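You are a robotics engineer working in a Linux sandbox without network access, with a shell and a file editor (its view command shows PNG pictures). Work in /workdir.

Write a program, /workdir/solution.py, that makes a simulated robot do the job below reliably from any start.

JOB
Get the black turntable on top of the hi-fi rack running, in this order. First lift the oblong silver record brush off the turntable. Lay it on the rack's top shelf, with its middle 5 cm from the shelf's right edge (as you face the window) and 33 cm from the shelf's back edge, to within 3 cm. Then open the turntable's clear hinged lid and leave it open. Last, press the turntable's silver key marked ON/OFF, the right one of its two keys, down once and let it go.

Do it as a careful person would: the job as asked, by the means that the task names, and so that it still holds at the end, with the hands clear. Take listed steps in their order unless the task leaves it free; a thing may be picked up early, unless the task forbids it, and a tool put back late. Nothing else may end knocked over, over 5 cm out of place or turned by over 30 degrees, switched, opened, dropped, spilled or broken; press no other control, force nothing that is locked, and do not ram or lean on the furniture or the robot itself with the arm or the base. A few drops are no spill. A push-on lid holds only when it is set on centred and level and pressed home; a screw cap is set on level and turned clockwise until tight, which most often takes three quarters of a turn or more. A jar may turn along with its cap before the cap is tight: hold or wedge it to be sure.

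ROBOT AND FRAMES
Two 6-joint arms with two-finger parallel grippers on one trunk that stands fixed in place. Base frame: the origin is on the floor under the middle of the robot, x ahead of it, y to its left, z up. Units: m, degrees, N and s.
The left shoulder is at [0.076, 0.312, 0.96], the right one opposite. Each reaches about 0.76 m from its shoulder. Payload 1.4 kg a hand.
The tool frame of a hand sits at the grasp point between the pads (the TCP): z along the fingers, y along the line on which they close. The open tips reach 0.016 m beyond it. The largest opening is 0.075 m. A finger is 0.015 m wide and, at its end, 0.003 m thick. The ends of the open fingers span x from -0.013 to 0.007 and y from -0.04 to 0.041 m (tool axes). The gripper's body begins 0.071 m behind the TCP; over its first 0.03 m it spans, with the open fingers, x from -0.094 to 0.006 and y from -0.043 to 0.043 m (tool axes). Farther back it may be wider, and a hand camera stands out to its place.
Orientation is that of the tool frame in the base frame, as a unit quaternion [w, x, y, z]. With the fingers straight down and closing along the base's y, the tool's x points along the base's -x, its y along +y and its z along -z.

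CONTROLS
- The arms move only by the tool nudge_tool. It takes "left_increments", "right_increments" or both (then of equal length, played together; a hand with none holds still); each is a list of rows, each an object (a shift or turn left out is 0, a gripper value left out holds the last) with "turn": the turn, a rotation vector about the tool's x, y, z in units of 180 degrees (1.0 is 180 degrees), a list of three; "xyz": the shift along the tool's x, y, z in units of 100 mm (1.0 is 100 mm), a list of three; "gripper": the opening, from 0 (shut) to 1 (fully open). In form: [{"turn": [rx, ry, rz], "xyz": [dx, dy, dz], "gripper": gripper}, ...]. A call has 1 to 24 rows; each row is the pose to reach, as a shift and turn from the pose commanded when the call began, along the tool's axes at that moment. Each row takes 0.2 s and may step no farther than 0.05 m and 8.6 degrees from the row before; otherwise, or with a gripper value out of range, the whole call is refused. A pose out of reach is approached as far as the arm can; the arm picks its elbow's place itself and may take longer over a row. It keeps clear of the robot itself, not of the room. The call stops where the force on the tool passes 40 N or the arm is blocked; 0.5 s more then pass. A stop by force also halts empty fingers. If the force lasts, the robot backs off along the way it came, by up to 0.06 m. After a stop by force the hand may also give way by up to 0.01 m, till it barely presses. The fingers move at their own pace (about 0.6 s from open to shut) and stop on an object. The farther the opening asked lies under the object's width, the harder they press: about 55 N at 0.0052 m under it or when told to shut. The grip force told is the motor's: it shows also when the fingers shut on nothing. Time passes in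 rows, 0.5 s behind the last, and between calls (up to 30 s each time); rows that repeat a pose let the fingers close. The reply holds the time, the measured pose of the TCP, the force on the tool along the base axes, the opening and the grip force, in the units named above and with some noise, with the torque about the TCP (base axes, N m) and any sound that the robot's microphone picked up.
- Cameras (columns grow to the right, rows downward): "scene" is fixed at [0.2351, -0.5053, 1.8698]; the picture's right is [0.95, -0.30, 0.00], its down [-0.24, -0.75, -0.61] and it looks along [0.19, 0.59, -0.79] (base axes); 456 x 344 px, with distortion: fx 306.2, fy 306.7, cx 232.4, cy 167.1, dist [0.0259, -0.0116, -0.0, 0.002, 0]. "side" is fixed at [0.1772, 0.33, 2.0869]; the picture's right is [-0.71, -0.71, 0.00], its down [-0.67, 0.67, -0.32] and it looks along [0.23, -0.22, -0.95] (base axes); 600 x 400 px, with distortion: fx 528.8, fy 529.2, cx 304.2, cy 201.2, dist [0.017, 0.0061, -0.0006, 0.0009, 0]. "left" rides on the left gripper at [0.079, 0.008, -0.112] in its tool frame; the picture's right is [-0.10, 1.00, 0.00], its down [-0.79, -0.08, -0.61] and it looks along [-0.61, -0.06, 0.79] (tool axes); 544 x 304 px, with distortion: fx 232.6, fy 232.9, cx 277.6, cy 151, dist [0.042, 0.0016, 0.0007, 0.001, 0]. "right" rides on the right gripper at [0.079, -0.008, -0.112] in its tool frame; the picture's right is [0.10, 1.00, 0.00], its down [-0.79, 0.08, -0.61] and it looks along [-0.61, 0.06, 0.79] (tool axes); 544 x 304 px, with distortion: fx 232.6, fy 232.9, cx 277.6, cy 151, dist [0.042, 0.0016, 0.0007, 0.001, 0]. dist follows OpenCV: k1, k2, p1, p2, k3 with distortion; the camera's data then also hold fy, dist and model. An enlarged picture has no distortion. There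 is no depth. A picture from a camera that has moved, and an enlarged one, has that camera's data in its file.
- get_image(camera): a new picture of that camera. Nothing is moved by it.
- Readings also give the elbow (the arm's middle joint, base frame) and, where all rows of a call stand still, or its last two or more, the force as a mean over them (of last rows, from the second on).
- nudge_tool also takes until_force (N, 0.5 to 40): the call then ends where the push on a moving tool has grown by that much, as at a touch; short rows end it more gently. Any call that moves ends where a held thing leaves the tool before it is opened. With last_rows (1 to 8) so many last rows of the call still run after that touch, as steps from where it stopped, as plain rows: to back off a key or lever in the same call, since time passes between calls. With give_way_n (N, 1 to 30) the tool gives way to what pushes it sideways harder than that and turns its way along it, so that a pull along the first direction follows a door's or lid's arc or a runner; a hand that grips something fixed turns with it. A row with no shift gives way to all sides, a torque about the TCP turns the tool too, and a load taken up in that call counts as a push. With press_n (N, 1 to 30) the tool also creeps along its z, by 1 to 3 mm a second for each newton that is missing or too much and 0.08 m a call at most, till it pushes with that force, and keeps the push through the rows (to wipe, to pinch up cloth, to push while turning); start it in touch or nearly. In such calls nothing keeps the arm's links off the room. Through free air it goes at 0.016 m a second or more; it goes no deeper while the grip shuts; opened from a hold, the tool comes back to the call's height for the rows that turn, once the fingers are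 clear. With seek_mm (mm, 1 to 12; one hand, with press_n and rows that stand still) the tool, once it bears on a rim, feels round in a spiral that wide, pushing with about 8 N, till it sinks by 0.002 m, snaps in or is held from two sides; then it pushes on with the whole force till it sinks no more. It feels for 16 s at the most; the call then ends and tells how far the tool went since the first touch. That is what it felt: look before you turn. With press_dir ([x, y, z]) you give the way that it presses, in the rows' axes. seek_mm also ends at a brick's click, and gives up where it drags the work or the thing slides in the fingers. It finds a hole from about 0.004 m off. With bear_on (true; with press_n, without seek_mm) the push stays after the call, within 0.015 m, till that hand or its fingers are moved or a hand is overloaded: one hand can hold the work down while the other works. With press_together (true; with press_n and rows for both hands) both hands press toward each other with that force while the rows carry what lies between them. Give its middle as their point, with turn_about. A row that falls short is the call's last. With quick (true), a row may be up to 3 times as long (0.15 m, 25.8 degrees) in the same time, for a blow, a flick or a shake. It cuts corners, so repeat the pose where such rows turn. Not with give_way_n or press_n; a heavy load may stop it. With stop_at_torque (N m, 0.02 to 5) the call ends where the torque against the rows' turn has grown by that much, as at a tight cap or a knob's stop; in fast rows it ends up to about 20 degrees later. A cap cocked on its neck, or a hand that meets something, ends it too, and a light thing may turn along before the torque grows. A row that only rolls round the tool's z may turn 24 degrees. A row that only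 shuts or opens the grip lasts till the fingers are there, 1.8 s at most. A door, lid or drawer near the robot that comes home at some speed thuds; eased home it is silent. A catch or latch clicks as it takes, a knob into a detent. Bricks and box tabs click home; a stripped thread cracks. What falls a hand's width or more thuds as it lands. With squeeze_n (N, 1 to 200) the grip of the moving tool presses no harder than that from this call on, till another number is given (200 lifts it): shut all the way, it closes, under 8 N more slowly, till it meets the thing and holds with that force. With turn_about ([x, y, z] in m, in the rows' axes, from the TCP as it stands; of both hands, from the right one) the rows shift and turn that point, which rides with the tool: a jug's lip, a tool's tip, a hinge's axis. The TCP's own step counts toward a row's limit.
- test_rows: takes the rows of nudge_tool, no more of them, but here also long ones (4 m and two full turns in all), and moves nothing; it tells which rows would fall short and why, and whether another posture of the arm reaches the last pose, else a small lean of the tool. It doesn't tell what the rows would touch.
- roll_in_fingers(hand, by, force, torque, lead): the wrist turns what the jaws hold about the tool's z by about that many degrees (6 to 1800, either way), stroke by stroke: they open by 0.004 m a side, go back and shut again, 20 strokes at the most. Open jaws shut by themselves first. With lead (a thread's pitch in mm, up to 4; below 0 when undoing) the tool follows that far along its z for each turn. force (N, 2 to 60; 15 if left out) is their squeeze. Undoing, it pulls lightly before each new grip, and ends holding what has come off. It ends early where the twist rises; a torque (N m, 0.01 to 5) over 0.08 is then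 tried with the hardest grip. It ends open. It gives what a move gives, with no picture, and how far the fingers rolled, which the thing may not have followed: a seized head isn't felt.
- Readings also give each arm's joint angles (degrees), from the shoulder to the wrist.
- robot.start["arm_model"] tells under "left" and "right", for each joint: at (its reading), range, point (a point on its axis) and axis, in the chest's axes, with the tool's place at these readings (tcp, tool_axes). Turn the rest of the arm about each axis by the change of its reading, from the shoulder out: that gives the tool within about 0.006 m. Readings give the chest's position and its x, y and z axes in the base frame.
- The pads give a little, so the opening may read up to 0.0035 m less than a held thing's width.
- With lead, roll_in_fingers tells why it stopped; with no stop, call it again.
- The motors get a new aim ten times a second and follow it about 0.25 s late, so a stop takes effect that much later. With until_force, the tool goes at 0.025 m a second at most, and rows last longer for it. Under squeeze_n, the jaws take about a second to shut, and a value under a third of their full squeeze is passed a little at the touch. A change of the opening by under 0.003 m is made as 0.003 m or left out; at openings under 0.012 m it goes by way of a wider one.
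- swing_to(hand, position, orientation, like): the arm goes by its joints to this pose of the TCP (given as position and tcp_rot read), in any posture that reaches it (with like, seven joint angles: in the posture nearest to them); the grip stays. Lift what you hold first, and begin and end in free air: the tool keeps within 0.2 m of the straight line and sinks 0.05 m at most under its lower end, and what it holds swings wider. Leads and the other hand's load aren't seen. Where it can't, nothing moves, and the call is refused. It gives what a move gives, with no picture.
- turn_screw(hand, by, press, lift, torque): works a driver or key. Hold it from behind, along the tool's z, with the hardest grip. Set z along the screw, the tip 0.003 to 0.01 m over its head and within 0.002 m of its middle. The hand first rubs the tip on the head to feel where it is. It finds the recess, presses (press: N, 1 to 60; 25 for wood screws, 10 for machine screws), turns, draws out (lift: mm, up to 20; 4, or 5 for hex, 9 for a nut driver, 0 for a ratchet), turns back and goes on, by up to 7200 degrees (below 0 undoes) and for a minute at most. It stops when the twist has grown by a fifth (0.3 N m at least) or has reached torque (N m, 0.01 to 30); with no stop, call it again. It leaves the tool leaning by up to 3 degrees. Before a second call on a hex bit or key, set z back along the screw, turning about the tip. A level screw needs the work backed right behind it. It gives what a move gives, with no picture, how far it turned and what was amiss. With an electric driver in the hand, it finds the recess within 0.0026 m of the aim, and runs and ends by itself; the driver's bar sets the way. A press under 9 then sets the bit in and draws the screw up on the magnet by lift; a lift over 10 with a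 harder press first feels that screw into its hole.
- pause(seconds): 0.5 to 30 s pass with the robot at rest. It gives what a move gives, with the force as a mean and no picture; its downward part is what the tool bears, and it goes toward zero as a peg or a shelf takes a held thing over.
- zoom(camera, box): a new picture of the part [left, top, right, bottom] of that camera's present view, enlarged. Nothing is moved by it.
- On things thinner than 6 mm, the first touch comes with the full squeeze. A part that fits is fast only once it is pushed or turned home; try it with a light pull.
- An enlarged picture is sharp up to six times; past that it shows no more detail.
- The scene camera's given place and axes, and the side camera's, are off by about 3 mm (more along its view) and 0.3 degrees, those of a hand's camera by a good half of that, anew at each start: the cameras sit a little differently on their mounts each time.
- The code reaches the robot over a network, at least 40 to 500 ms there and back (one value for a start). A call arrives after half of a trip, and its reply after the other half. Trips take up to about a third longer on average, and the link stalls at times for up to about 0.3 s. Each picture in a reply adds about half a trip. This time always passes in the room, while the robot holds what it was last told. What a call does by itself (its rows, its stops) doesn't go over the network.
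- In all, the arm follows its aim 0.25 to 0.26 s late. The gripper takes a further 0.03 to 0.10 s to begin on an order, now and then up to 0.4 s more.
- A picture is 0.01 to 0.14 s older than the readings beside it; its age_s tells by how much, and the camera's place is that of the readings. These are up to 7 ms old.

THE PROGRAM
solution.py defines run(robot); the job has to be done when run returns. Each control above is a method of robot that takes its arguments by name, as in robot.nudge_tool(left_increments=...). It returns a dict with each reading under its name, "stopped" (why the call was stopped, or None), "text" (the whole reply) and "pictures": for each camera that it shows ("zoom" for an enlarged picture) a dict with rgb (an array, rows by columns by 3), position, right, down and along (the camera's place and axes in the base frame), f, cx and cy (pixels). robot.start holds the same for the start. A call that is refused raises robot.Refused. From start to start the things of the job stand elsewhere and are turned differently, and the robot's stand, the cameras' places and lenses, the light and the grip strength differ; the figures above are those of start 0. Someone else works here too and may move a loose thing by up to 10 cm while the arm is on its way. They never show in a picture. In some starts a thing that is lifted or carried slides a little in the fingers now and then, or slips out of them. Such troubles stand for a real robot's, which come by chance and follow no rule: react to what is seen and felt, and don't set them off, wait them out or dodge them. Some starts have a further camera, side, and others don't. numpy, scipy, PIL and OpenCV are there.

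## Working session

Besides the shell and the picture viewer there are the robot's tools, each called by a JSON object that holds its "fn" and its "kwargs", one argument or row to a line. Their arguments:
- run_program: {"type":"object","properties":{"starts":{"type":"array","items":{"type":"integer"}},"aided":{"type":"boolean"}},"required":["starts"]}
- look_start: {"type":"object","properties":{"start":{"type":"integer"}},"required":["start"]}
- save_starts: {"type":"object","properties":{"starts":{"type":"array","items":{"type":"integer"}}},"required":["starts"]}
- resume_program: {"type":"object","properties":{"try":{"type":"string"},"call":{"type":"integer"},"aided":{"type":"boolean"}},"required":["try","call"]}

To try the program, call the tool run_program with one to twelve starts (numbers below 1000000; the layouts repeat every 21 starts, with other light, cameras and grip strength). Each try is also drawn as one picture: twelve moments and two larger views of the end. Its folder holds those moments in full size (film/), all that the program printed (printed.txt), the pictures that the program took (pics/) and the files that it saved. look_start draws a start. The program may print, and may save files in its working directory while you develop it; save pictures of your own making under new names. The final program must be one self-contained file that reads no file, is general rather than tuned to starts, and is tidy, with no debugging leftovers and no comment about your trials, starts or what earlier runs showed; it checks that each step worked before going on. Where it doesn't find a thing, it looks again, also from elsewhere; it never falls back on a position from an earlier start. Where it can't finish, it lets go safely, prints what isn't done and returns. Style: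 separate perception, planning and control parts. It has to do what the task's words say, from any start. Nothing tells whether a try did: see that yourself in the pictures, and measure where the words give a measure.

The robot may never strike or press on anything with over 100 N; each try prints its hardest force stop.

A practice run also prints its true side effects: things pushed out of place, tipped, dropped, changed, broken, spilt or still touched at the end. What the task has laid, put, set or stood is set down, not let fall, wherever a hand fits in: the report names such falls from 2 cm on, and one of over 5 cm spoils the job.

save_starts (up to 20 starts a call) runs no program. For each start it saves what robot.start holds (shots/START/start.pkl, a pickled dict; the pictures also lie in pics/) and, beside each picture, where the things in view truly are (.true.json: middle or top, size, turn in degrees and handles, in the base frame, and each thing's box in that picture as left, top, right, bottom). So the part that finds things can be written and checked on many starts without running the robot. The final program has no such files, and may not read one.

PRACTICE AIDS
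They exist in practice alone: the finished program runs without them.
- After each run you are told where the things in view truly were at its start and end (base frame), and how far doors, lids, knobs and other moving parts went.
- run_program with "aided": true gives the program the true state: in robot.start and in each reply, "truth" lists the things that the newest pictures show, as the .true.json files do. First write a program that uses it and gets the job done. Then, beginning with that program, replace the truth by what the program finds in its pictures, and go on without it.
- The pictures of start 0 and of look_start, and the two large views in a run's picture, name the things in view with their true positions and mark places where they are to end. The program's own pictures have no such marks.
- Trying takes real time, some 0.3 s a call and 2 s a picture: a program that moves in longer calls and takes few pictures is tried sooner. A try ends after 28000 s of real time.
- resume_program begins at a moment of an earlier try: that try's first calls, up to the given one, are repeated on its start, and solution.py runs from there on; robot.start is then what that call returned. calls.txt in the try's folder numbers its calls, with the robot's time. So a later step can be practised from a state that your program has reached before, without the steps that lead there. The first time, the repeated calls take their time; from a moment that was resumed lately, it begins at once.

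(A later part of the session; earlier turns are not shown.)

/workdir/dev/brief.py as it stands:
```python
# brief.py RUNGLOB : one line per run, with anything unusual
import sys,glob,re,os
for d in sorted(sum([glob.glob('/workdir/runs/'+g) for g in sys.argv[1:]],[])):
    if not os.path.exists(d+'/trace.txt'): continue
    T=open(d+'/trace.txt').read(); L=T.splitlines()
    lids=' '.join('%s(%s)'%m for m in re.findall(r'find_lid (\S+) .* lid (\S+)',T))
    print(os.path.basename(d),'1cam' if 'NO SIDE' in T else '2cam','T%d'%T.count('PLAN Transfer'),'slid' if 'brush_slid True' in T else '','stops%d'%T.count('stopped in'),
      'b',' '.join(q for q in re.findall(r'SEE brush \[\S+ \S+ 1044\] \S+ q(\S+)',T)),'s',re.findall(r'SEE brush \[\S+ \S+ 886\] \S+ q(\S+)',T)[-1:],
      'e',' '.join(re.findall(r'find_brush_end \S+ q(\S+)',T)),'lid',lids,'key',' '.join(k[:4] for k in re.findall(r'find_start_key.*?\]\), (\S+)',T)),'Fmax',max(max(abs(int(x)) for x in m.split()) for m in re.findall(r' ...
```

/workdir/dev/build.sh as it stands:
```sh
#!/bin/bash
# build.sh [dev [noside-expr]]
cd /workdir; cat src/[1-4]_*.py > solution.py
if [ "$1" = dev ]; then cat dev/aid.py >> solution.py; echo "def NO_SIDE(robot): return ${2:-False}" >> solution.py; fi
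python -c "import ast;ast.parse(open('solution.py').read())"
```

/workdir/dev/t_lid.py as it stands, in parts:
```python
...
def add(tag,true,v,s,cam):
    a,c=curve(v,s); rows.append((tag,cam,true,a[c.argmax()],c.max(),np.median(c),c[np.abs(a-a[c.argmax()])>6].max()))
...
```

{"fn": "run_program", "kwargs": {
  "starts": [3263,3154,3159,3160,3162,3167,3156,3165],
  "aided": true
}}

```text
start 3263: the program ran to its end; ended at 193 s after 121 calls; force stops 0; side effects: none; picture: runs/027_start3263/film.png
truly, at the start (base frame, m): carbon record brush middle [0.554, -0.119, 1.062], turned -45.0 degrees; turntable lid middle [0.654, -0.154, 1.028], turned to -0.0 degrees (shut 0.0, open 75.0); black turntable start key middle [0.427, -0.16, 0.98], slid to -0.0 (shut 0.0, open 0.002); red ornament middle [0.354, -0.211, 0.649], turned -135.0 degrees; black turntable cue lever middle [0.57, -0.324, 0.985], turned to -0.0 degrees (shut 0.0, open 50.0); black turntable speed key middle [0.455, -0.132, 0.98], slid to -0.0 (shut 0.0, open 0.002); fir cone middle [0.051, -0.587, 0.967], turned -141.0 degrees; brass weight middle [0.672, 0.086, 0.986], turned -135.0 degrees; black turntable arm tube middle [0.629, -0.341, 1.022], turned to -0.1 degrees (shut 0.0, open 14.0); black turntable tonearm middle [0.634, -0.346, 1.016], turned to -0.0 degrees (shut 0.0, open 51.0); fir cone middle [0.619, -0.004, 0.791], turned -131.0 degrees; disc player pause key middle [0.479, -0.083, 0.701], slid to -0.0 (shut 0.0, open 0.002); disc player open key middle [0.543, -0.02, 0.701], slid to -0.0 (shut 0.0, open 0.002); disc player play key middle [0.508, -0.055, 0.701], slid to -0.0 (shut 0.0, open 0.002); stylus box middle [0.776, 0.125, 0.899], turned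 -135.0 degrees; stylus box lid middle [0.775, 0.126, 0.916], turned to -0.0 degrees (shut 0.0, open 105.0)
truly, at the end (base frame, m): carbon record brush middle [0.383, -0.288, 0.904], turned -19.0 degrees; turntable lid middle [0.782, -0.281, 1.187], turned to 71.5 degrees (shut 0.0, open 75.0); black turntable start key middle [0.427, -0.16, 0.98], slid to -0.0 (shut 0.0, open 0.002); fir cone middle [0.051, -0.587, 0.967], turned -141.0 degrees; black turntable cue lever middle [0.57, -0.324, 0.985], turned to -0.0 degrees (shut 0.0, open 50.0); black turntable arm tube middle [0.629, -0.341, 1.022], turned to -0.1 degrees (shut 0.0, open 14.0); black turntable speed key middle [0.455, -0.132, 0.98], slid to -0.0 (shut 0.0, open 0.002); brass weight middle [0.672, 0.086, 0.986], turned -135.0 degrees; black turntable tonearm middle [0.634, -0.346, 1.016], turned to 0.0 degrees (shut 0.0, open 51.0)
truly, parts that move: turntable lid turns from 0 (shut) to 75 (open) degrees: -0 at the start, -0 to 71.5 on the way, 71.5 at the end; black turntable start key slides from 0 (shut) to 2 (open) mm: -0 at the start, -0 to 2 on the way, -0 at the end; black turntable cue lever turns from 0 (shut) to 50 (open) degrees: -0 at the start, -0 to -0 on the way, -0 at the end; black turntable speed key slides from 0 (shut) to 2 (open) mm: -0 at the start, -0 to -0 on the way, -0 at the end; black turntable arm tube turns from 0 (shut) to 14 (open) degrees: -0.1 at the start, -0.1 to -0.1 on the way, -0.1 at the end; black turntable tonearm turns from 0 (shut) to 51 (open) degrees: -0 at the start, -0 to -0 on the way, 0 at the end; disc player pause key slides from 0 (shut) to 2 (open) mm: -0 at the start, -0 to -0 on the way, -0 at the end; disc player open key slides from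 0 (shut) to 2 (open) mm: -0 at the start, -0 to -0 on the way, -0 at the end
Done: the brush lies on the shelf, the lid is open and the turntable runs.

start 3154: the program ran to its end; ended at 204 s after 115 calls; force stops 0; side effects: none; picture: runs/027_start3154/film.png
truly, at the start (base frame, m): carbon record brush middle [0.481, 0.09, 1.062], turned 0.0 degrees; turntable lid middle [0.571, 0.254, 1.028], turned to -0.0 degrees (shut 0.0, open 75.0); black turntable start key middle [0.415, 0.089, 0.98], slid to -0.0 (shut 0.0, open 0.002); brass weight middle [0.415, 0.436, 0.986], turned -90.0 degrees; fir cone middle [0.451, -0.478, 0.967], turned -96.0 degrees; stylus box lid middle [0.459, 0.537, 0.916], turned to -0.0 degrees (shut 0.0, open 105.0); stylus box middle [0.46, 0.537, 0.899], turned -90.0 degrees; fir cone middle [0.399, -0.605, 0.965], turned 76.0 degrees; right speaker grille middle [0.373, -0.549, 0.639], turned -102.0 degrees; black turntable speed key middle [0.415, 0.129, 0.98], slid to -0.0 (shut 0.0, open 0.002); right loudspeaker middle [0.491, -0.574, 0.638], turned -102.0 degrees; red ornament middle [0.4, 0.001, 0.649], turned -90.0 degrees; record middle [0.59, 0.304, 0.995], turned -90.0 degrees; black turntable platter middle [0.59, 0.304, 0.981], turned to -0.0 degrees (shut 0.0, open 360.0); disc player power key middle [0.398, 0.435, 0.675], slid to -0.0 (shut 0.0, open 0.002); disc player next key middle [0.398, 0.066, 0.701], slid to -0.0 (shut 0.0, open 0.002)
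truly, at the end (base frame, m): carbon record brush middle [0.469, -0.047, 0.904], turned 24.0 degrees; turntable lid middle [0.763, 0.254, 1.188], turned to 74.7 degrees (shut 0.0, open 75.0); black turntable start key middle [0.415, 0.089, 0.98], slid to -0.0 (shut 0.0, open 0.002); fir cone middle [0.451, -0.478, 0.967], turned -96.0 degrees; brass weight middle [0.415, 0.436, 0.986], turned -90.0 degrees; fir cone middle [0.399, -0.605, 0.965], turned 76.0 degrees; stylus box lid middle [0.459, 0.537, 0.916], turned to -0.0 degrees (shut 0.0, open 105.0); stylus box middle [0.46, 0.537, 0.899], turned -90.0 degrees; black turntable speed key middle [0.415, 0.129, 0.98], slid to -0.0 (shut 0.0, open 0.002)
truly, parts that move: turntable lid turns from 0 (shut) to 75 (open) degrees: -0 at the start, -0 to 74.7 on the way, 74.7 at the end; black turntable start key slides from 0 (shut) to 2 (open) mm: -0 at the start, -0 to 2 on the way, -0 at the end; stylus box lid turns from 0 (shut) to 105 (open) degrees: -0 at the start, -0 to -0 on the way, -0 at the end; black turntable speed key slides from 0 (shut) to 2 (open) mm: -0 at the start, -0 to -0 on the way, -0 at the end; black turntable platter turns from 0 (shut) to 360 (open) degrees: -0 at the start, -0 to 1029.8 on the way, 1029.8 at the end; disc player power key slides from 0 (shut) to 2 (open) mm: -0 at the start, -0 to -0 on the way, -0 at the end; disc player next key slides from 0 (shut) to 2 (open) mm: -0 at the start, -0 to -0 on the way, -0 at the end; disc player back key slides from 0 (shut) to 2 (open) mm: -0 at the start, -0 to -0 on the way, -0 at the end
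Done: the brush lies on the shelf, the lid is open and the turntable runs.

start 3159: the program ran to its end; ended at 228 s after 154 calls; force stops 0; side effects: none; picture: runs/027_start3159/film.png
truly, at the start (base frame, m): carbon record brush middle [0.606, 0.144, 1.062], turned 0.0 degrees; turntable lid middle [0.621, 0.204, 1.028], turned to -0.0 degrees (shut 0.0, open 75.0); black turntable start key middle [0.465, 0.039, 0.98], slid to -0.0 (shut 0.0, open 0.002); brass weight middle [0.465, 0.386, 0.986], turned -90.0 degrees; fir cone middle [0.501, -0.528, 0.967], turned -96.0 degrees; stylus box lid middle [0.509, 0.487, 0.916], turned to -0.0 degrees (shut 0.0, open 105.0); stylus box middle [0.51, 0.487, 0.899], turned -90.0 degrees; red ornament middle [0.45, -0.049, 0.649], turned -90.0 degrees; disc player next key middle [0.448, 0.016, 0.701], slid to -0.0 (shut 0.0, open 0.002); right speaker grille middle [0.423, -0.599, 0.639], turned -102.0 degrees; black turntable speed key middle [0.465, 0.079, 0.98], slid to -0.0 (shut 0.0, open 0.002); disc player back key middle [0.448, 0.052, 0.701], slid to -0.0 (shut 0.0, open 0.002); disc player power key middle [0.448, 0.385, 0.675], slid to -0.0 (shut 0.0, open 0.002); right loudspeaker middle [0.541, -0.624, 0.638], turned -102.0 degrees; disc player stop key middle [0.448, 0.092, 0.701], slid to -0.0 (shut 0.0, open 0.002); black turntable cue lever middle [0.682, 0.024, 0.985], turned to -0.0 degrees (shut 0.0, open 50.0)
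truly, at the end (base frame, m): carbon record brush middle [0.523, -0.083, 0.904], turned 24.0 degrees; turntable lid middle [0.802, 0.204, 1.187], turned to 71.4 degrees (shut 0.0, open 75.0); black turntable start key middle [0.465, 0.039, 0.98], slid to -0.0 (shut 0.0, open 0.002); fir cone middle [0.501, -0.528, 0.967], turned -96.0 degrees; brass weight middle [0.465, 0.386, 0.986], turned -90.0 degrees; fir cone middle [0.449, -0.655, 0.965], turned 76.0 degrees; stylus box lid middle [0.509, 0.487, 0.916], turned to -0.0 degrees (shut 0.0, open 105.0); black turntable speed key middle [0.465, 0.079, 0.98], slid to -0.0 (shut 0.0, open 0.002)
truly, parts that move: turntable lid turns from 0 (shut) to 75 (open) degrees: -0 at the start, -0 to 71.4 on the way, 71.4 at the end; black turntable start key slides from 0 (shut) to 2 (open) mm: -0 at the start, -0 to 2 on the way, -0 at the end; stylus box lid turns from 0 (shut) to 105 (open) degrees: -0 at the start, -0 to -0 on the way, -0 at the end; disc player next key slides from 0 (shut) to 2 (open) mm: -0 at the start, -0 to -0 on the way, -0 at the end; black turntable speed key slides from 0 (shut) to 2 (open) mm: -0 at the start, -0 to -0 on the way, -0 at the end; disc player back key slides from 0 (shut) to 2 (open) mm: -0 at the start, -0 to -0 on the way, -0 at the end; disc player power key slides from 0 (shut) to 2 (open) mm: -0 at the start, -0 to -0 on the way, -0 at the end; disc player stop key slides from 0 (shut) to 2 (open) mm: -0 at the start, -0 to -0 on the way, -0 at the end
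the left arm stopped: stopped in row 3 (left hand): the held thing left the tool; the commanded pose is now the measured one
Done: the brush lies on the shelf, the lid is open and the turntable runs.

start 3160: the program ran to its end; ended at 151 s after 113 calls; force stops 0; side effects: none; picture: runs/027_start3160/film.png
truly, at the start (base frame, m): carbon record brush middle [0.558, 0.074, 1.062], turned 0.0 degrees; turntable lid middle [0.621, 0.204, 1.028], turned to -0.0 degrees (shut 0.0, open 75.0); black turntable start key middle [0.465, 0.039, 0.98], slid to -0.0 (shut 0.0, open 0.002); brass weight middle [0.465, 0.386, 0.986], turned -90.0 degrees; fir cone middle [0.501, -0.528, 0.967], turned -96.0 degrees; stylus box lid middle [0.509, 0.487, 0.916], turned to -0.0 degrees (shut 0.0, open 105.0); stylus box middle [0.51, 0.487, 0.899], turned -90.0 degrees; red ornament middle [0.45, -0.049, 0.649], turned -90.0 degrees; disc player next key middle [0.448, 0.016, 0.701], slid to -0.0 (shut 0.0, open 0.002); fir cone middle [0.449, -0.655, 0.965], turned 76.0 degrees; right speaker grille middle [0.423, -0.599, 0.639], turned -102.0 degrees; black turntable speed key middle [0.465, 0.079, 0.98], slid to -0.0 (shut 0.0, open 0.002); disc player back key middle [0.448, 0.052, 0.701], slid to -0.0 (shut 0.0, open 0.002); disc player power key middle [0.448, 0.385, 0.675], slid to -0.0 (shut 0.0, open 0.002); right loudspeaker middle [0.541, -0.624, 0.638], turned -102.0 degrees; disc player stop key middle [0.448, 0.092, 0.701], slid to -0.0 (shut 0.0, open 0.002)
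truly, at the end (base frame, m): carbon record brush middle [0.526, -0.085, 0.904], turned 27.0 degrees; turntable lid middle [0.803, 0.204, 1.187], turned to 71.7 degrees (shut 0.0, open 75.0); black turntable start key middle [0.465, 0.039, 0.98], slid to -0.0 (shut 0.0, open 0.002); brass weight middle [0.465, 0.386, 0.986], turned -90.0 degrees; fir cone middle [0.501, -0.528, 0.967], turned -96.0 degrees; stylus box lid middle [0.509, 0.487, 0.916], turned to -0.0 degrees (shut 0.0, open 105.0); stylus box middle [0.51, 0.487, 0.899], turned -90.0 degrees; fir cone middle [0.449, -0.655, 0.965], turned 76.0 degrees; black turntable speed key middle [0.465, 0.079, 0.98], slid to -0.0 (shut 0.0, open 0.002)
truly, parts that move: turntable lid turns from 0 (shut) to 75 (open) degrees: -0 at the start, -0 to 71.7 on the way, 71.7 at the end; black turntable start key slides from 0 (shut) to 2 (open) mm: -0 at the start, -0 to 2 on the way, -0 at the end; stylus box lid turns from 0 (shut) to 105 (open) degrees: -0 at the start, -0 to -0 on the way, -0 at the end; disc player next key slides from 0 (shut) to 2 (open) mm: -0 at the start, -0 to -0 on the way, -0 at the end; black turntable speed key slides from 0 (shut) to 2 (open) mm: -0 at the start, -0 to -0 on the way, -0 at the end; disc player back key slides from 0 (shut) to 2 (open) mm: -0 at the start, -0 to -0 on the way, -0 at the end; disc player power key slides from 0 (shut) to 2 (open) mm: -0 at the start, -0 to -0 on the way, -0 at the end; disc player stop key slides from 0 (shut) to 2 (open) mm: -0 at the start, -0 to -0 on the way, -0 at the end
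Done: the brush lies on the shelf, the lid is open and the turntable runs.

start 3162: the program ran to its end; ended at 167 s after 115 calls; force stops 0; side effects: none; picture: runs/027_start3162/film.png
truly, at the start (base frame, m): carbon record brush middle [0.533, 0.176, 1.062], turned 0.0 degrees; turntable lid middle [0.571, 0.254, 1.028], turned to -0.0 degrees (shut 0.0, open 75.0); black turntable start key middle [0.415, 0.089, 0.98], slid to -0.0 (shut 0.0, open 0.002); brass weight middle [0.415, 0.436, 0.986], turned -90.0 degrees; fir cone middle [0.451, -0.478, 0.967], turned -96.0 degrees; stylus box lid middle [0.459, 0.537, 0.916], turned to -0.0 degrees (shut 0.0, open 105.0); stylus box middle [0.46, 0.537, 0.899], turned -90.0 degrees; fir cone middle [0.399, -0.605, 0.965], turned 76.0 degrees; right speaker grille middle [0.373, -0.549, 0.639], turned -102.0 degrees; right loudspeaker middle [0.491, -0.574, 0.638], turned -102.0 degrees; red ornament middle [0.4, 0.001, 0.649], turned -90.0 degrees; black turntable speed key middle [0.415, 0.129, 0.98], slid to -0.0 (shut 0.0, open 0.002); record middle [0.59, 0.304, 0.995], turned -90.0 degrees; black turntable platter middle [0.59, 0.304, 0.981], turned to -0.0 degrees (shut 0.0, open 360.0); disc player power key middle [0.398, 0.435, 0.675], slid to -0.0 (shut 0.0, open 0.002); disc player next key middle [0.398, 0.066, 0.701], slid to -0.0 (shut 0.0, open 0.002)
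truly, at the end (base frame, m): carbon record brush middle [0.476, -0.045, 0.904], turned 12.0 degrees; turntable lid middle [0.765, 0.254, 1.188], turned to 75.0 degrees (shut 0.0, open 75.0); black turntable start key middle [0.415, 0.089, 0.98], slid to -0.0 (shut 0.0, open 0.002); fir cone middle [0.451, -0.478, 0.967], turned -96.0 degrees; brass weight middle [0.415, 0.436, 0.986], turned -90.0 degrees; fir cone middle [0.399, -0.605, 0.965], turned 76.0 degrees; stylus box lid middle [0.459, 0.537, 0.916], turned to -0.0 degrees (shut 0.0, open 105.0); stylus box middle [0.46, 0.537, 0.899], turned -90.0 degrees; black turntable speed key middle [0.415, 0.129, 0.98], slid to -0.0 (shut 0.0, open 0.002)
truly, parts that move: turntable lid turns from 0 (shut) to 75 (open) degrees: -0 at the start, -0 to 75 on the way, 75 at the end; black turntable start key slides from 0 (shut) to 2 (open) mm: -0 at the start, -0 to 2 on the way, -0 at the end; stylus box lid turns from 0 (shut) to 105 (open) degrees: -0 at the start, -0 to -0 on the way, -0 at the end; black turntable speed key slides from 0 (shut) to 2 (open) mm: -0 at the start, -0 to -0 on the way, -0 at the end; black turntable platter turns from 0 (shut) to 360 (open) degrees: -0 at the start, -0 to 869.8 on the way, 869.8 at the end; disc player power key slides from 0 (shut) to 2 (open) mm: -0 at the start, -0 to -0 on the way, -0 at the end; disc player next key slides from 0 (shut) to 2 (open) mm: -0 at the start, -0 to -0 on the way, -0 at the end; disc player back key slides from 0 (shut) to 2 (open) mm: -0 at the start, -0 to -0 on the way, -0 at the end
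Done: the brush lies on the shelf, the lid is open and the turntable runs.

start 3167: the program ran to its end; ended at 171 s after 114 calls; force stops 0; side effects: none; picture: runs/027_start3167/film.png
truly, at the start (base frame, m): carbon record brush middle [0.513, 0.053, 1.062], turned 0.0 degrees; turntable lid middle [0.571, 0.254, 1.028], turned to -0.0 degrees (shut 0.0, open 75.0); black turntable start key middle [0.415, 0.089, 0.98], slid to -0.0 (shut 0.0, open 0.002); brass weight middle [0.415, 0.436, 0.986], turned -90.0 degrees; fir cone middle [0.451, -0.478, 0.967], turned -96.0 degrees; stylus box lid middle [0.459, 0.537, 0.916], turned to -0.0 degrees (shut 0.0, open 105.0); stylus box middle [0.46, 0.537, 0.899], turned -90.0 degrees; fir cone middle [0.399, -0.605, 0.965], turned 76.0 degrees; right speaker grille middle [0.373, -0.549, 0.639], turned -102.0 degrees; right loudspeaker middle [0.491, -0.574, 0.638], turned -102.0 degrees; red ornament middle [0.4, 0.001, 0.649], turned -90.0 degrees; black turntable speed key middle [0.415, 0.129, 0.98], slid to -0.0 (shut 0.0, open 0.002); record middle [0.59, 0.304, 0.995], turned -90.0 degrees; black turntable platter middle [0.59, 0.304, 0.981], turned to -0.0 degrees (shut 0.0, open 360.0); disc player power key middle [0.398, 0.435, 0.675], slid to -0.0 (shut 0.0, open 0.002); disc player next key middle [0.398, 0.066, 0.701], slid to -0.0 (shut 0.0, open 0.002)
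truly, at the end (base frame, m): carbon record brush middle [0.481, -0.046, 0.904], turned 26.0 degrees; turntable lid middle [0.758, 0.254, 1.188], turned to 73.2 degrees (shut 0.0, open 75.0); black turntable start key middle [0.415, 0.089, 0.98], slid to -0.0 (shut 0.0, open 0.002); fir cone middle [0.451, -0.478, 0.967], turned -96.0 degrees; brass weight middle [0.415, 0.436, 0.986], turned -90.0 degrees; fir cone middle [0.399, -0.605, 0.965], turned 76.0 degrees; stylus box lid middle [0.459, 0.537, 0.916], turned to -0.0 degrees (shut 0.0, open 105.0); black turntable speed key middle [0.415, 0.129, 0.98], slid to -0.0 (shut 0.0, open 0.002)
truly, parts that move: turntable lid turns from 0 (shut) to 75 (open) degrees: -0 at the start, -0 to 73.2 on the way, 73.2 at the end; black turntable start key slides from 0 (shut) to 2 (open) mm: -0 at the start, -0 to 2 on the way, -0 at the end; stylus box lid turns from 0 (shut) to 105 (open) degrees: -0 at the start, -0 to -0 on the way, -0 at the end; black turntable speed key slides from 0 (shut) to 2 (open) mm: -0 at the start, -0 to -0 on the way, -0 at the end; black turntable platter turns from 0 (shut) to 360 (open) degrees: -0 at the start, -0 to 977.8 on the way, 977.8 at the end; disc player power key slides from 0 (shut) to 2 (open) mm: -0 at the start, -0 to -0 on the way, -0 at the end; disc player next key slides from 0 (shut) to 2 (open) mm: -0 at the start, -0 to -0 on the way, -0 at the end; disc player back key slides from 0 (shut) to 2 (open) mm: -0 at the start, -0 to -0 on the way, -0 at the end
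Done: the brush lies on the shelf, the lid is open and the turntable runs.

start 3156: the program ran to its end; ended at 185 s after 126 calls; force stops 0; side effects: none; picture: runs/027_start3156/film.png
truly, at the start (base frame, m): carbon record brush middle [0.563, 0.111, 1.062], turned 0.0 degrees; turntable lid middle [0.621, 0.204, 1.028], turned to -0.0 degrees (shut 0.0, open 75.0); black turntable start key middle [0.465, 0.039, 0.98], slid to -0.0 (shut 0.0, open 0.002); brass weight middle [0.465, 0.386, 0.986], turned -90.0 degrees; fir cone middle [0.501, -0.528, 0.967], turned -96.0 degrees; stylus box lid middle [0.509, 0.487, 0.916], turned to -0.0 degrees (shut 0.0, open 105.0); stylus box middle [0.51, 0.487, 0.899], turned -90.0 degrees; red ornament middle [0.45, -0.049, 0.649], turned -90.0 degrees; disc player next key middle [0.448, 0.016, 0.701], slid to -0.0 (shut 0.0, open 0.002); right speaker grille middle [0.423, -0.599, 0.639], turned -102.0 degrees; black turntable speed key middle [0.465, 0.079, 0.98], slid to -0.0 (shut 0.0, open 0.002); disc player back key middle [0.448, 0.052, 0.701], slid to -0.0 (shut 0.0, open 0.002); disc player power key middle [0.448, 0.385, 0.675], slid to -0.0 (shut 0.0, open 0.002); right loudspeaker middle [0.541, -0.624, 0.638], turned -102.0 degrees; disc player stop key middle [0.448, 0.092, 0.701], slid to -0.0 (shut 0.0, open 0.002); black turntable cue lever middle [0.682, 0.024, 0.985], turned to -0.0 degrees (shut 0.0, open 50.0)
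truly, at the end (base frame, m): carbon record brush middle [0.519, -0.103, 0.904], turned 3.0 degrees; turntable lid middle [0.797, 0.204, 1.187], turned to 70.2 degrees (shut 0.0, open 75.0); black turntable start key middle [0.465, 0.039, 0.98], slid to -0.0 (shut 0.0, open 0.002); fir cone middle [0.501, -0.528, 0.967], turned -96.0 degrees; brass weight middle [0.465, 0.386, 0.986], turned -90.0 degrees; stylus box lid middle [0.509, 0.487, 0.916], turned to -0.0 degrees (shut 0.0, open 105.0); stylus box middle [0.51, 0.487, 0.899], turned -90.0 degrees; fir cone middle [0.449, -0.655, 0.965], turned 76.0 degrees; black turntable speed key middle [0.465, 0.079, 0.98], slid to -0.0 (shut 0.0, open 0.002)
truly, parts that move: turntable lid turns from 0 (shut) to 75 (open) degrees: -0 at the start, -0 to 70.2 on the way, 70.2 at the end; black turntable start key slides from 0 (shut) to 2 (open) mm: -0 at the start, -0 to 2 on the way, -0 at the end; stylus box lid turns from 0 (shut) to 105 (open) degrees: -0 at the start, -0 to -0 on the way, -0 at the end; disc player next key slides from 0 (shut) to 2 (open) mm: -0 at the start, -0 to -0 on the way, -0 at the end; black turntable speed key slides from 0 (shut) to 2 (open) mm: -0 at the start, -0 to -0 on the way, -0 at the end; disc player back key slides from 0 (shut) to 2 (open) mm: -0 at the start, -0 to -0 on the way, -0 at the end; disc player power key slides from 0 (shut) to 2 (open) mm: -0 at the start, -0 to -0 on the way, -0 at the end; disc player stop key slides from 0 (shut) to 2 (open) mm: -0 at the start, -0 to -0 on the way, -0 at the end
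Done: the brush lies on the shelf, the lid is open and the turntable runs.

start 3165: the program ran to its end; ended at 201 s after 118 calls; force stops 0; side effects: none; picture: runs/027_start3165/film.png
truly, at the start (base frame, m): carbon record brush middle [0.459, 0.093, 1.062], turned 0.0 degrees; turntable lid middle [0.571, 0.254, 1.028], turned to -0.0 degrees (shut 0.0, open 75.0); black turntable start key middle [0.415, 0.089, 0.98], slid to -0.0 (shut 0.0, open 0.002); brass weight middle [0.415, 0.436, 0.986], turned -90.0 degrees; fir cone middle [0.451, -0.478, 0.967], turned -96.0 degrees; stylus box lid middle [0.459, 0.537, 0.916], turned to -0.0 degrees (shut 0.0, open 105.0); stylus box middle [0.46, 0.537, 0.899], turned -90.0 degrees; right speaker grille middle [0.373, -0.549, 0.639], turned -102.0 degrees; black turntable speed key middle [0.415, 0.129, 0.98], slid to -0.0 (shut 0.0, open 0.002); right loudspeaker middle [0.491, -0.574, 0.638], turned -102.0 degrees; red ornament middle [0.4, 0.001, 0.649], turned -90.0 degrees; record middle [0.59, 0.304, 0.995], turned -90.0 degrees; black turntable platter middle [0.59, 0.304, 0.981], turned to -0.0 degrees (shut 0.0, open 360.0); disc player power key middle [0.398, 0.435, 0.675], slid to -0.0 (shut 0.0, open 0.002); disc tray middle [0.491, 0.375, 0.726], slid to 0.0 (shut 0.0, open 0.15); disc player next key middle [0.398, 0.066, 0.701], slid to -0.0 (shut 0.0, open 0.002)
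truly, at the end (base frame, m): carbon record brush middle [0.477, -0.042, 0.904], turned 25.0 degrees; turntable lid middle [0.758, 0.254, 1.188], turned to 73.1 degrees (shut 0.0, open 75.0); black turntable start key middle [0.415, 0.089, 0.98], slid to -0.0 (shut 0.0, open 0.002); fir cone middle [0.399, -0.605, 0.965], turned 76.0 degrees; fir cone middle [0.451, -0.478, 0.967], turned -96.0 degrees; brass weight middle [0.415, 0.436, 0.986], turned -90.0 degrees; stylus box lid middle [0.459, 0.537, 0.916], turned to -0.0 degrees (shut 0.0, open 105.0); right speaker grille middle [0.373, -0.549, 0.639], turned -102.0 degrees
truly, parts that move: turntable lid turns from 0 (shut) to 75 (open) degrees: -0 at the start, -0 to 73.1 on the way, 73.1 at the end; black turntable start key slides from 0 (shut) to 2 (open) mm: -0 at the start, -0 to 2 on the way, -0 at the end; stylus box lid turns from 0 (shut) to 105 (open) degrees: -0 at the start, -0 to -0 on the way, -0 at the end; black turntable speed key slides from 0 (shut) to 2 (open) mm: -0 at the start, -0 to -0 on the way, -0 at the end; black turntable platter turns from 0 (shut) to 360 (open) degrees: -0 at the start, -0 to 1003.8 on the way, 1003.8 at the end; disc player power key slides from 0 (shut) to 2 (open) mm: -0 at the start, -0 to -0 on the way, -0 at the end; disc tray slides from 0 (shut) to 150 (open) mm: 0 at the start, 0 to 0 on the way, 0 at the end; disc player next key slides from 0 (shut) to 2 (open) mm: -0 at the start, -0 to -0 on the way, -0 at the end
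Done: the brush lies on the shelf, the lid is open and the turntable runs.
```

```bash
cd /workdir && python dev/brief.py '027*' | cut -c1-260
```

```text
027_start3154 1cam T1  stops0 b 0.70 0.73 s ['0.74'] e 1.36 1.43 1.48 1.58 lid 24.0(24.2) 61.0(61.1) 75.0(74.7) key 1.23 1.25 Fmax 25  [1 -8] -0.50 goal [-114 -344]  | b[-121 -351 904][24 0] lid 74.7
027_start3156 1cam T2  stops0 b 0.57 0.60 0.57 0.59 s ['0.72'] e 0.94 1.44 1.41 1.42 1.56 lid 21.5(22.4) 59.5(60.1) 70.0(70.1) key 1.18 1.22 Fmax 23  [-3 -6] 0.25 goal [-116 -346]  | b[-121 -357 904][3 0] lid 70.2
027_start3159 1cam T3  stops1 b 0.55 0.58 0.55 0.58 0.40 s ['0.77'] e 1.25 1.43 1.69 1.71 1.43 1.29 1.31 1.38 1.44 lid 24.0(24.6) 60.5(60.3) 72.0(71.4) key 1.24 1.27 Fmax 38  [-6 7] -0.12 goal [-107 -344]  | b[-117 -337 904][24 0] lid 71.4
027_start3160 1cam T1  stops0 b 0.72 0.75 s ['0.65'] e 1.49 1.46 1.43 1.61 lid 24.0(24.1) 62.0(61.4) 71.5(71.7) key 1.18 1.19 Fmax 26  [1 6] -0.13 goal [-114 -341]  | b[-114 -339 904][27 0] lid 71.7
027_start3162 1cam T1  stops0 b 0.59 0.52 s ['0.70'] e 1.61 1.60 1.63 1.63 lid 23.5(23.3) 62.0(61.4) 75.5(75.0) key 1.27 1.25 Fmax 22  [9 3] -0.12 goal [-116 -342]  | b[-114 -349 904][12 0] lid 75.0
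027_start3165 1cam T1  stops0 b 0.60 0.61 s ['0.82'] e 1.32 1.42 1.50 1.46 lid 22.5(22.3) 60.5(60.7) 73.0(73.1) key 1.24 1.24 Fmax 23  [-1 -8] -0.38 goal [-115 -343]  | b[-113 -346 904][25 0] lid 73.1
027_start3167 1cam T1  stops0 b 0.64 0.67 s ['0.81'] e 1.23 1.48 1.54 1.51 lid 23.0(23.2) 61.5(61.7) 73.5(73.2) key 1.24 1.24 Fmax 21  [6 -3] -0.13 goal [-109 -346]  | b[-109 -350 904][26 0] lid 73.2
027_start3263 1cam T1  stops0 b 0.56 0.58 s ['0.59'] e 1.49 1.67 1.67 1.46 lid 23.0(22.2) 62.0(61.6) 72.0(71.4) key 1.23 1.23 Fmax 27  [-2 1] -0.38 goal [-110 -341]  | b[-116 -336 904][26 0] lid 71.5
```

```bash
cd /workdir; python - <<'EOF'
import re
L=open('/workdir/runs/027_start3159/trace.txt').read().splitlines()
for i,l in enumerate(L):
    m=re.search(r'F \[(.*?)\]',l)
    big=m and max(abs(int(x)) for x in m.group(1).split())>27
    if big or 'PLAN Transfer' in l or 'SEE brush' in l or 'stopped' in l or 'take' in l: print(l[:200])
EOF
```

```text
  6   6.8   SEE brush [-30 -110 1044] 0 q0.55  | b[-34 -110 1062][0 0] lid -0.0
  7   6.8   SEE brush [-29 -109 1044] 0 q0.58  | b[-34 -110 1062][0 0] lid -0.0
  7   6.8   SEE brush [46 -388 886] -2 q0.32  | b[-34 -110 1062][0 0] lid -0.0
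  8   6.8   SEE brush [47 -388 886] -2 q0.33  | b[-34 -110 1062][0 0] lid -0.0
  8   6.8 PLAN Transfer(side='left', grip=Grip(pitch=47.0, along=0.01, height=0.024), take=Place(x=-0.028, y=-0.109, z=1.044, yaw=0.0), put=Place(x=-0.13, y=-0.21, z=1.044, yaw=0.0))
 12  19.0 l take_b [-31 -121 1080] p48 lag [-1 -1 6] F [-0 0 -1] [-6 2 -3] op75  | b[-34 -110 1062][0 0] lid -0.0  
 13  22.0 l take [-30 -121 1073] p47 lag [-0 -1 -1] F [-1 0 0] [3 -2 1] op28  | b[-33 -113 1062][0 3] lid -0.0  
 15  24.7 l move [-28 -120 1107] p55 lag [0 0 0] F [0 0 0] [-0 0 0] op0  | b[-30 -108 1062][1 0] lid -0.0 stopped in row 3 (left hand): the held thing left the tool; the commanded pose is now the meas
 19  33.0   SEE brush [-26 -107 1044] 3 q0.55  | b[-30 -108 1062][1 0] lid -0.0
 20  33.0   SEE brush [-25 -108 1044] 2 q0.58  | b[-30 -108 1062][1 0] lid -0.0
 20  33.0   SEE brush [-309 -350 886] -38 q0.32  | b[-30 -108 1062][1 0] lid -0.0
 21  33.0   SEE brush [-282 -366 886] -36 q0.31  | b[-30 -108 1062][1 0] lid -0.0
 21  33.0 PLAN Transfer(side='left', grip=Grip(pitch=47.0, along=0.01, height=0.024), take=Place(x=-0.024, y=-0.108, z=1.044, yaw=1.5), put=Place(x=-0.13, y=-0.21, z=1.044, yaw=0.0))
 25  45.8 l take_b [-30 -118 1072] p47 lag [-1 -0 -4] F [-1 -0 0] [-1 -0 -2] op75  | b[-30 -108 1062][1 0] lid -0.0  
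 26  48.8 l take [-29 -119 1076] p47 lag [0 -1 0] F [-0 0 -0] [6 -2 5] op28  | b[-29 -110 1062][1 2] lid -0.0  
 29  50.1   SEE brush_slid False  | b[-24 -106 1102][2 9] lid -0.0
 45  73.1   SEE brush [-133 -194 1044] 0 q0.40  | b[-133 -204 1062][0 0] lid -0.0
 45  73.1 PLAN Transfer(side='right', grip=Grip(pitch=51.0, along=0.02, height=0.024), take=Place(x=-0.130, y=-0.215, z=1.044, yaw=8.081e-15), put=Place(x=-0.114, y=-0.349, z=0.886, yaw=25))
 48  80.1 r take_b [-145 -210 1070] p51 lag [1 1 5] F [1 0 -1] [0 0 0] op75  | b[-133 -204 1062][0 0] lid -0.0  
 49  83.0 r take [-146 -209 1067] p51 lag [0 2 2] F [1 0 -0] [-2 -2 0] op28  | b[-133 -202 1062][0 2] lid -0.0  
 52  84.4   SEE brush_slid False  | b[-132 -202 1096][0 8] lid -0.0
 68 105.2   SEE brush [-115 -339 886] 24 q0.78  | b[-117 -337 904][24 0] lid -0.0
130 185.1 l push [152 -20 1210] p116 lag [-7 -0 15] F [38 -1 10] [-13 0 -4] op0  | b[-117 -337 904][24 0] lid 71.3  
136 195.9   SEE brush [-114 -339 886] 24 q0.77  | b[-117 -337 904][24 0] lid 71.4
154 227.4   SEE brush [-114 -339 886] 24 q0.77  | b[-117 -337 904][24 0] lid 71.4
```

```bash
cd /workdir && dev/build.sh && awk 'length>120' solution.py; python -m pyflakes solution.py 2>/dev/null; wc -l solution.py; python - <<'EOF'
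import ast,re
s=open('/workdir/solution.py').read(); t=ast.parse(s)
names=set()
for n in ast.walk(t):
    if isinstance(n,(ast.FunctionDef,ast.ClassDef)): names.add(n.name)
    if isinstance(n,ast.Name) and isinstance(n.ctx,ast.Store): names.add(n.id)
    if isinstance(n,ast.arg): names.add(n.arg)
print([n for n in names if len(re.findall(r'\b'+n+r'\b',s))<2])
EOF
cp solution.py /workdir/dev/final_v2.py
```

```text
1368 solution.py
['run']
```

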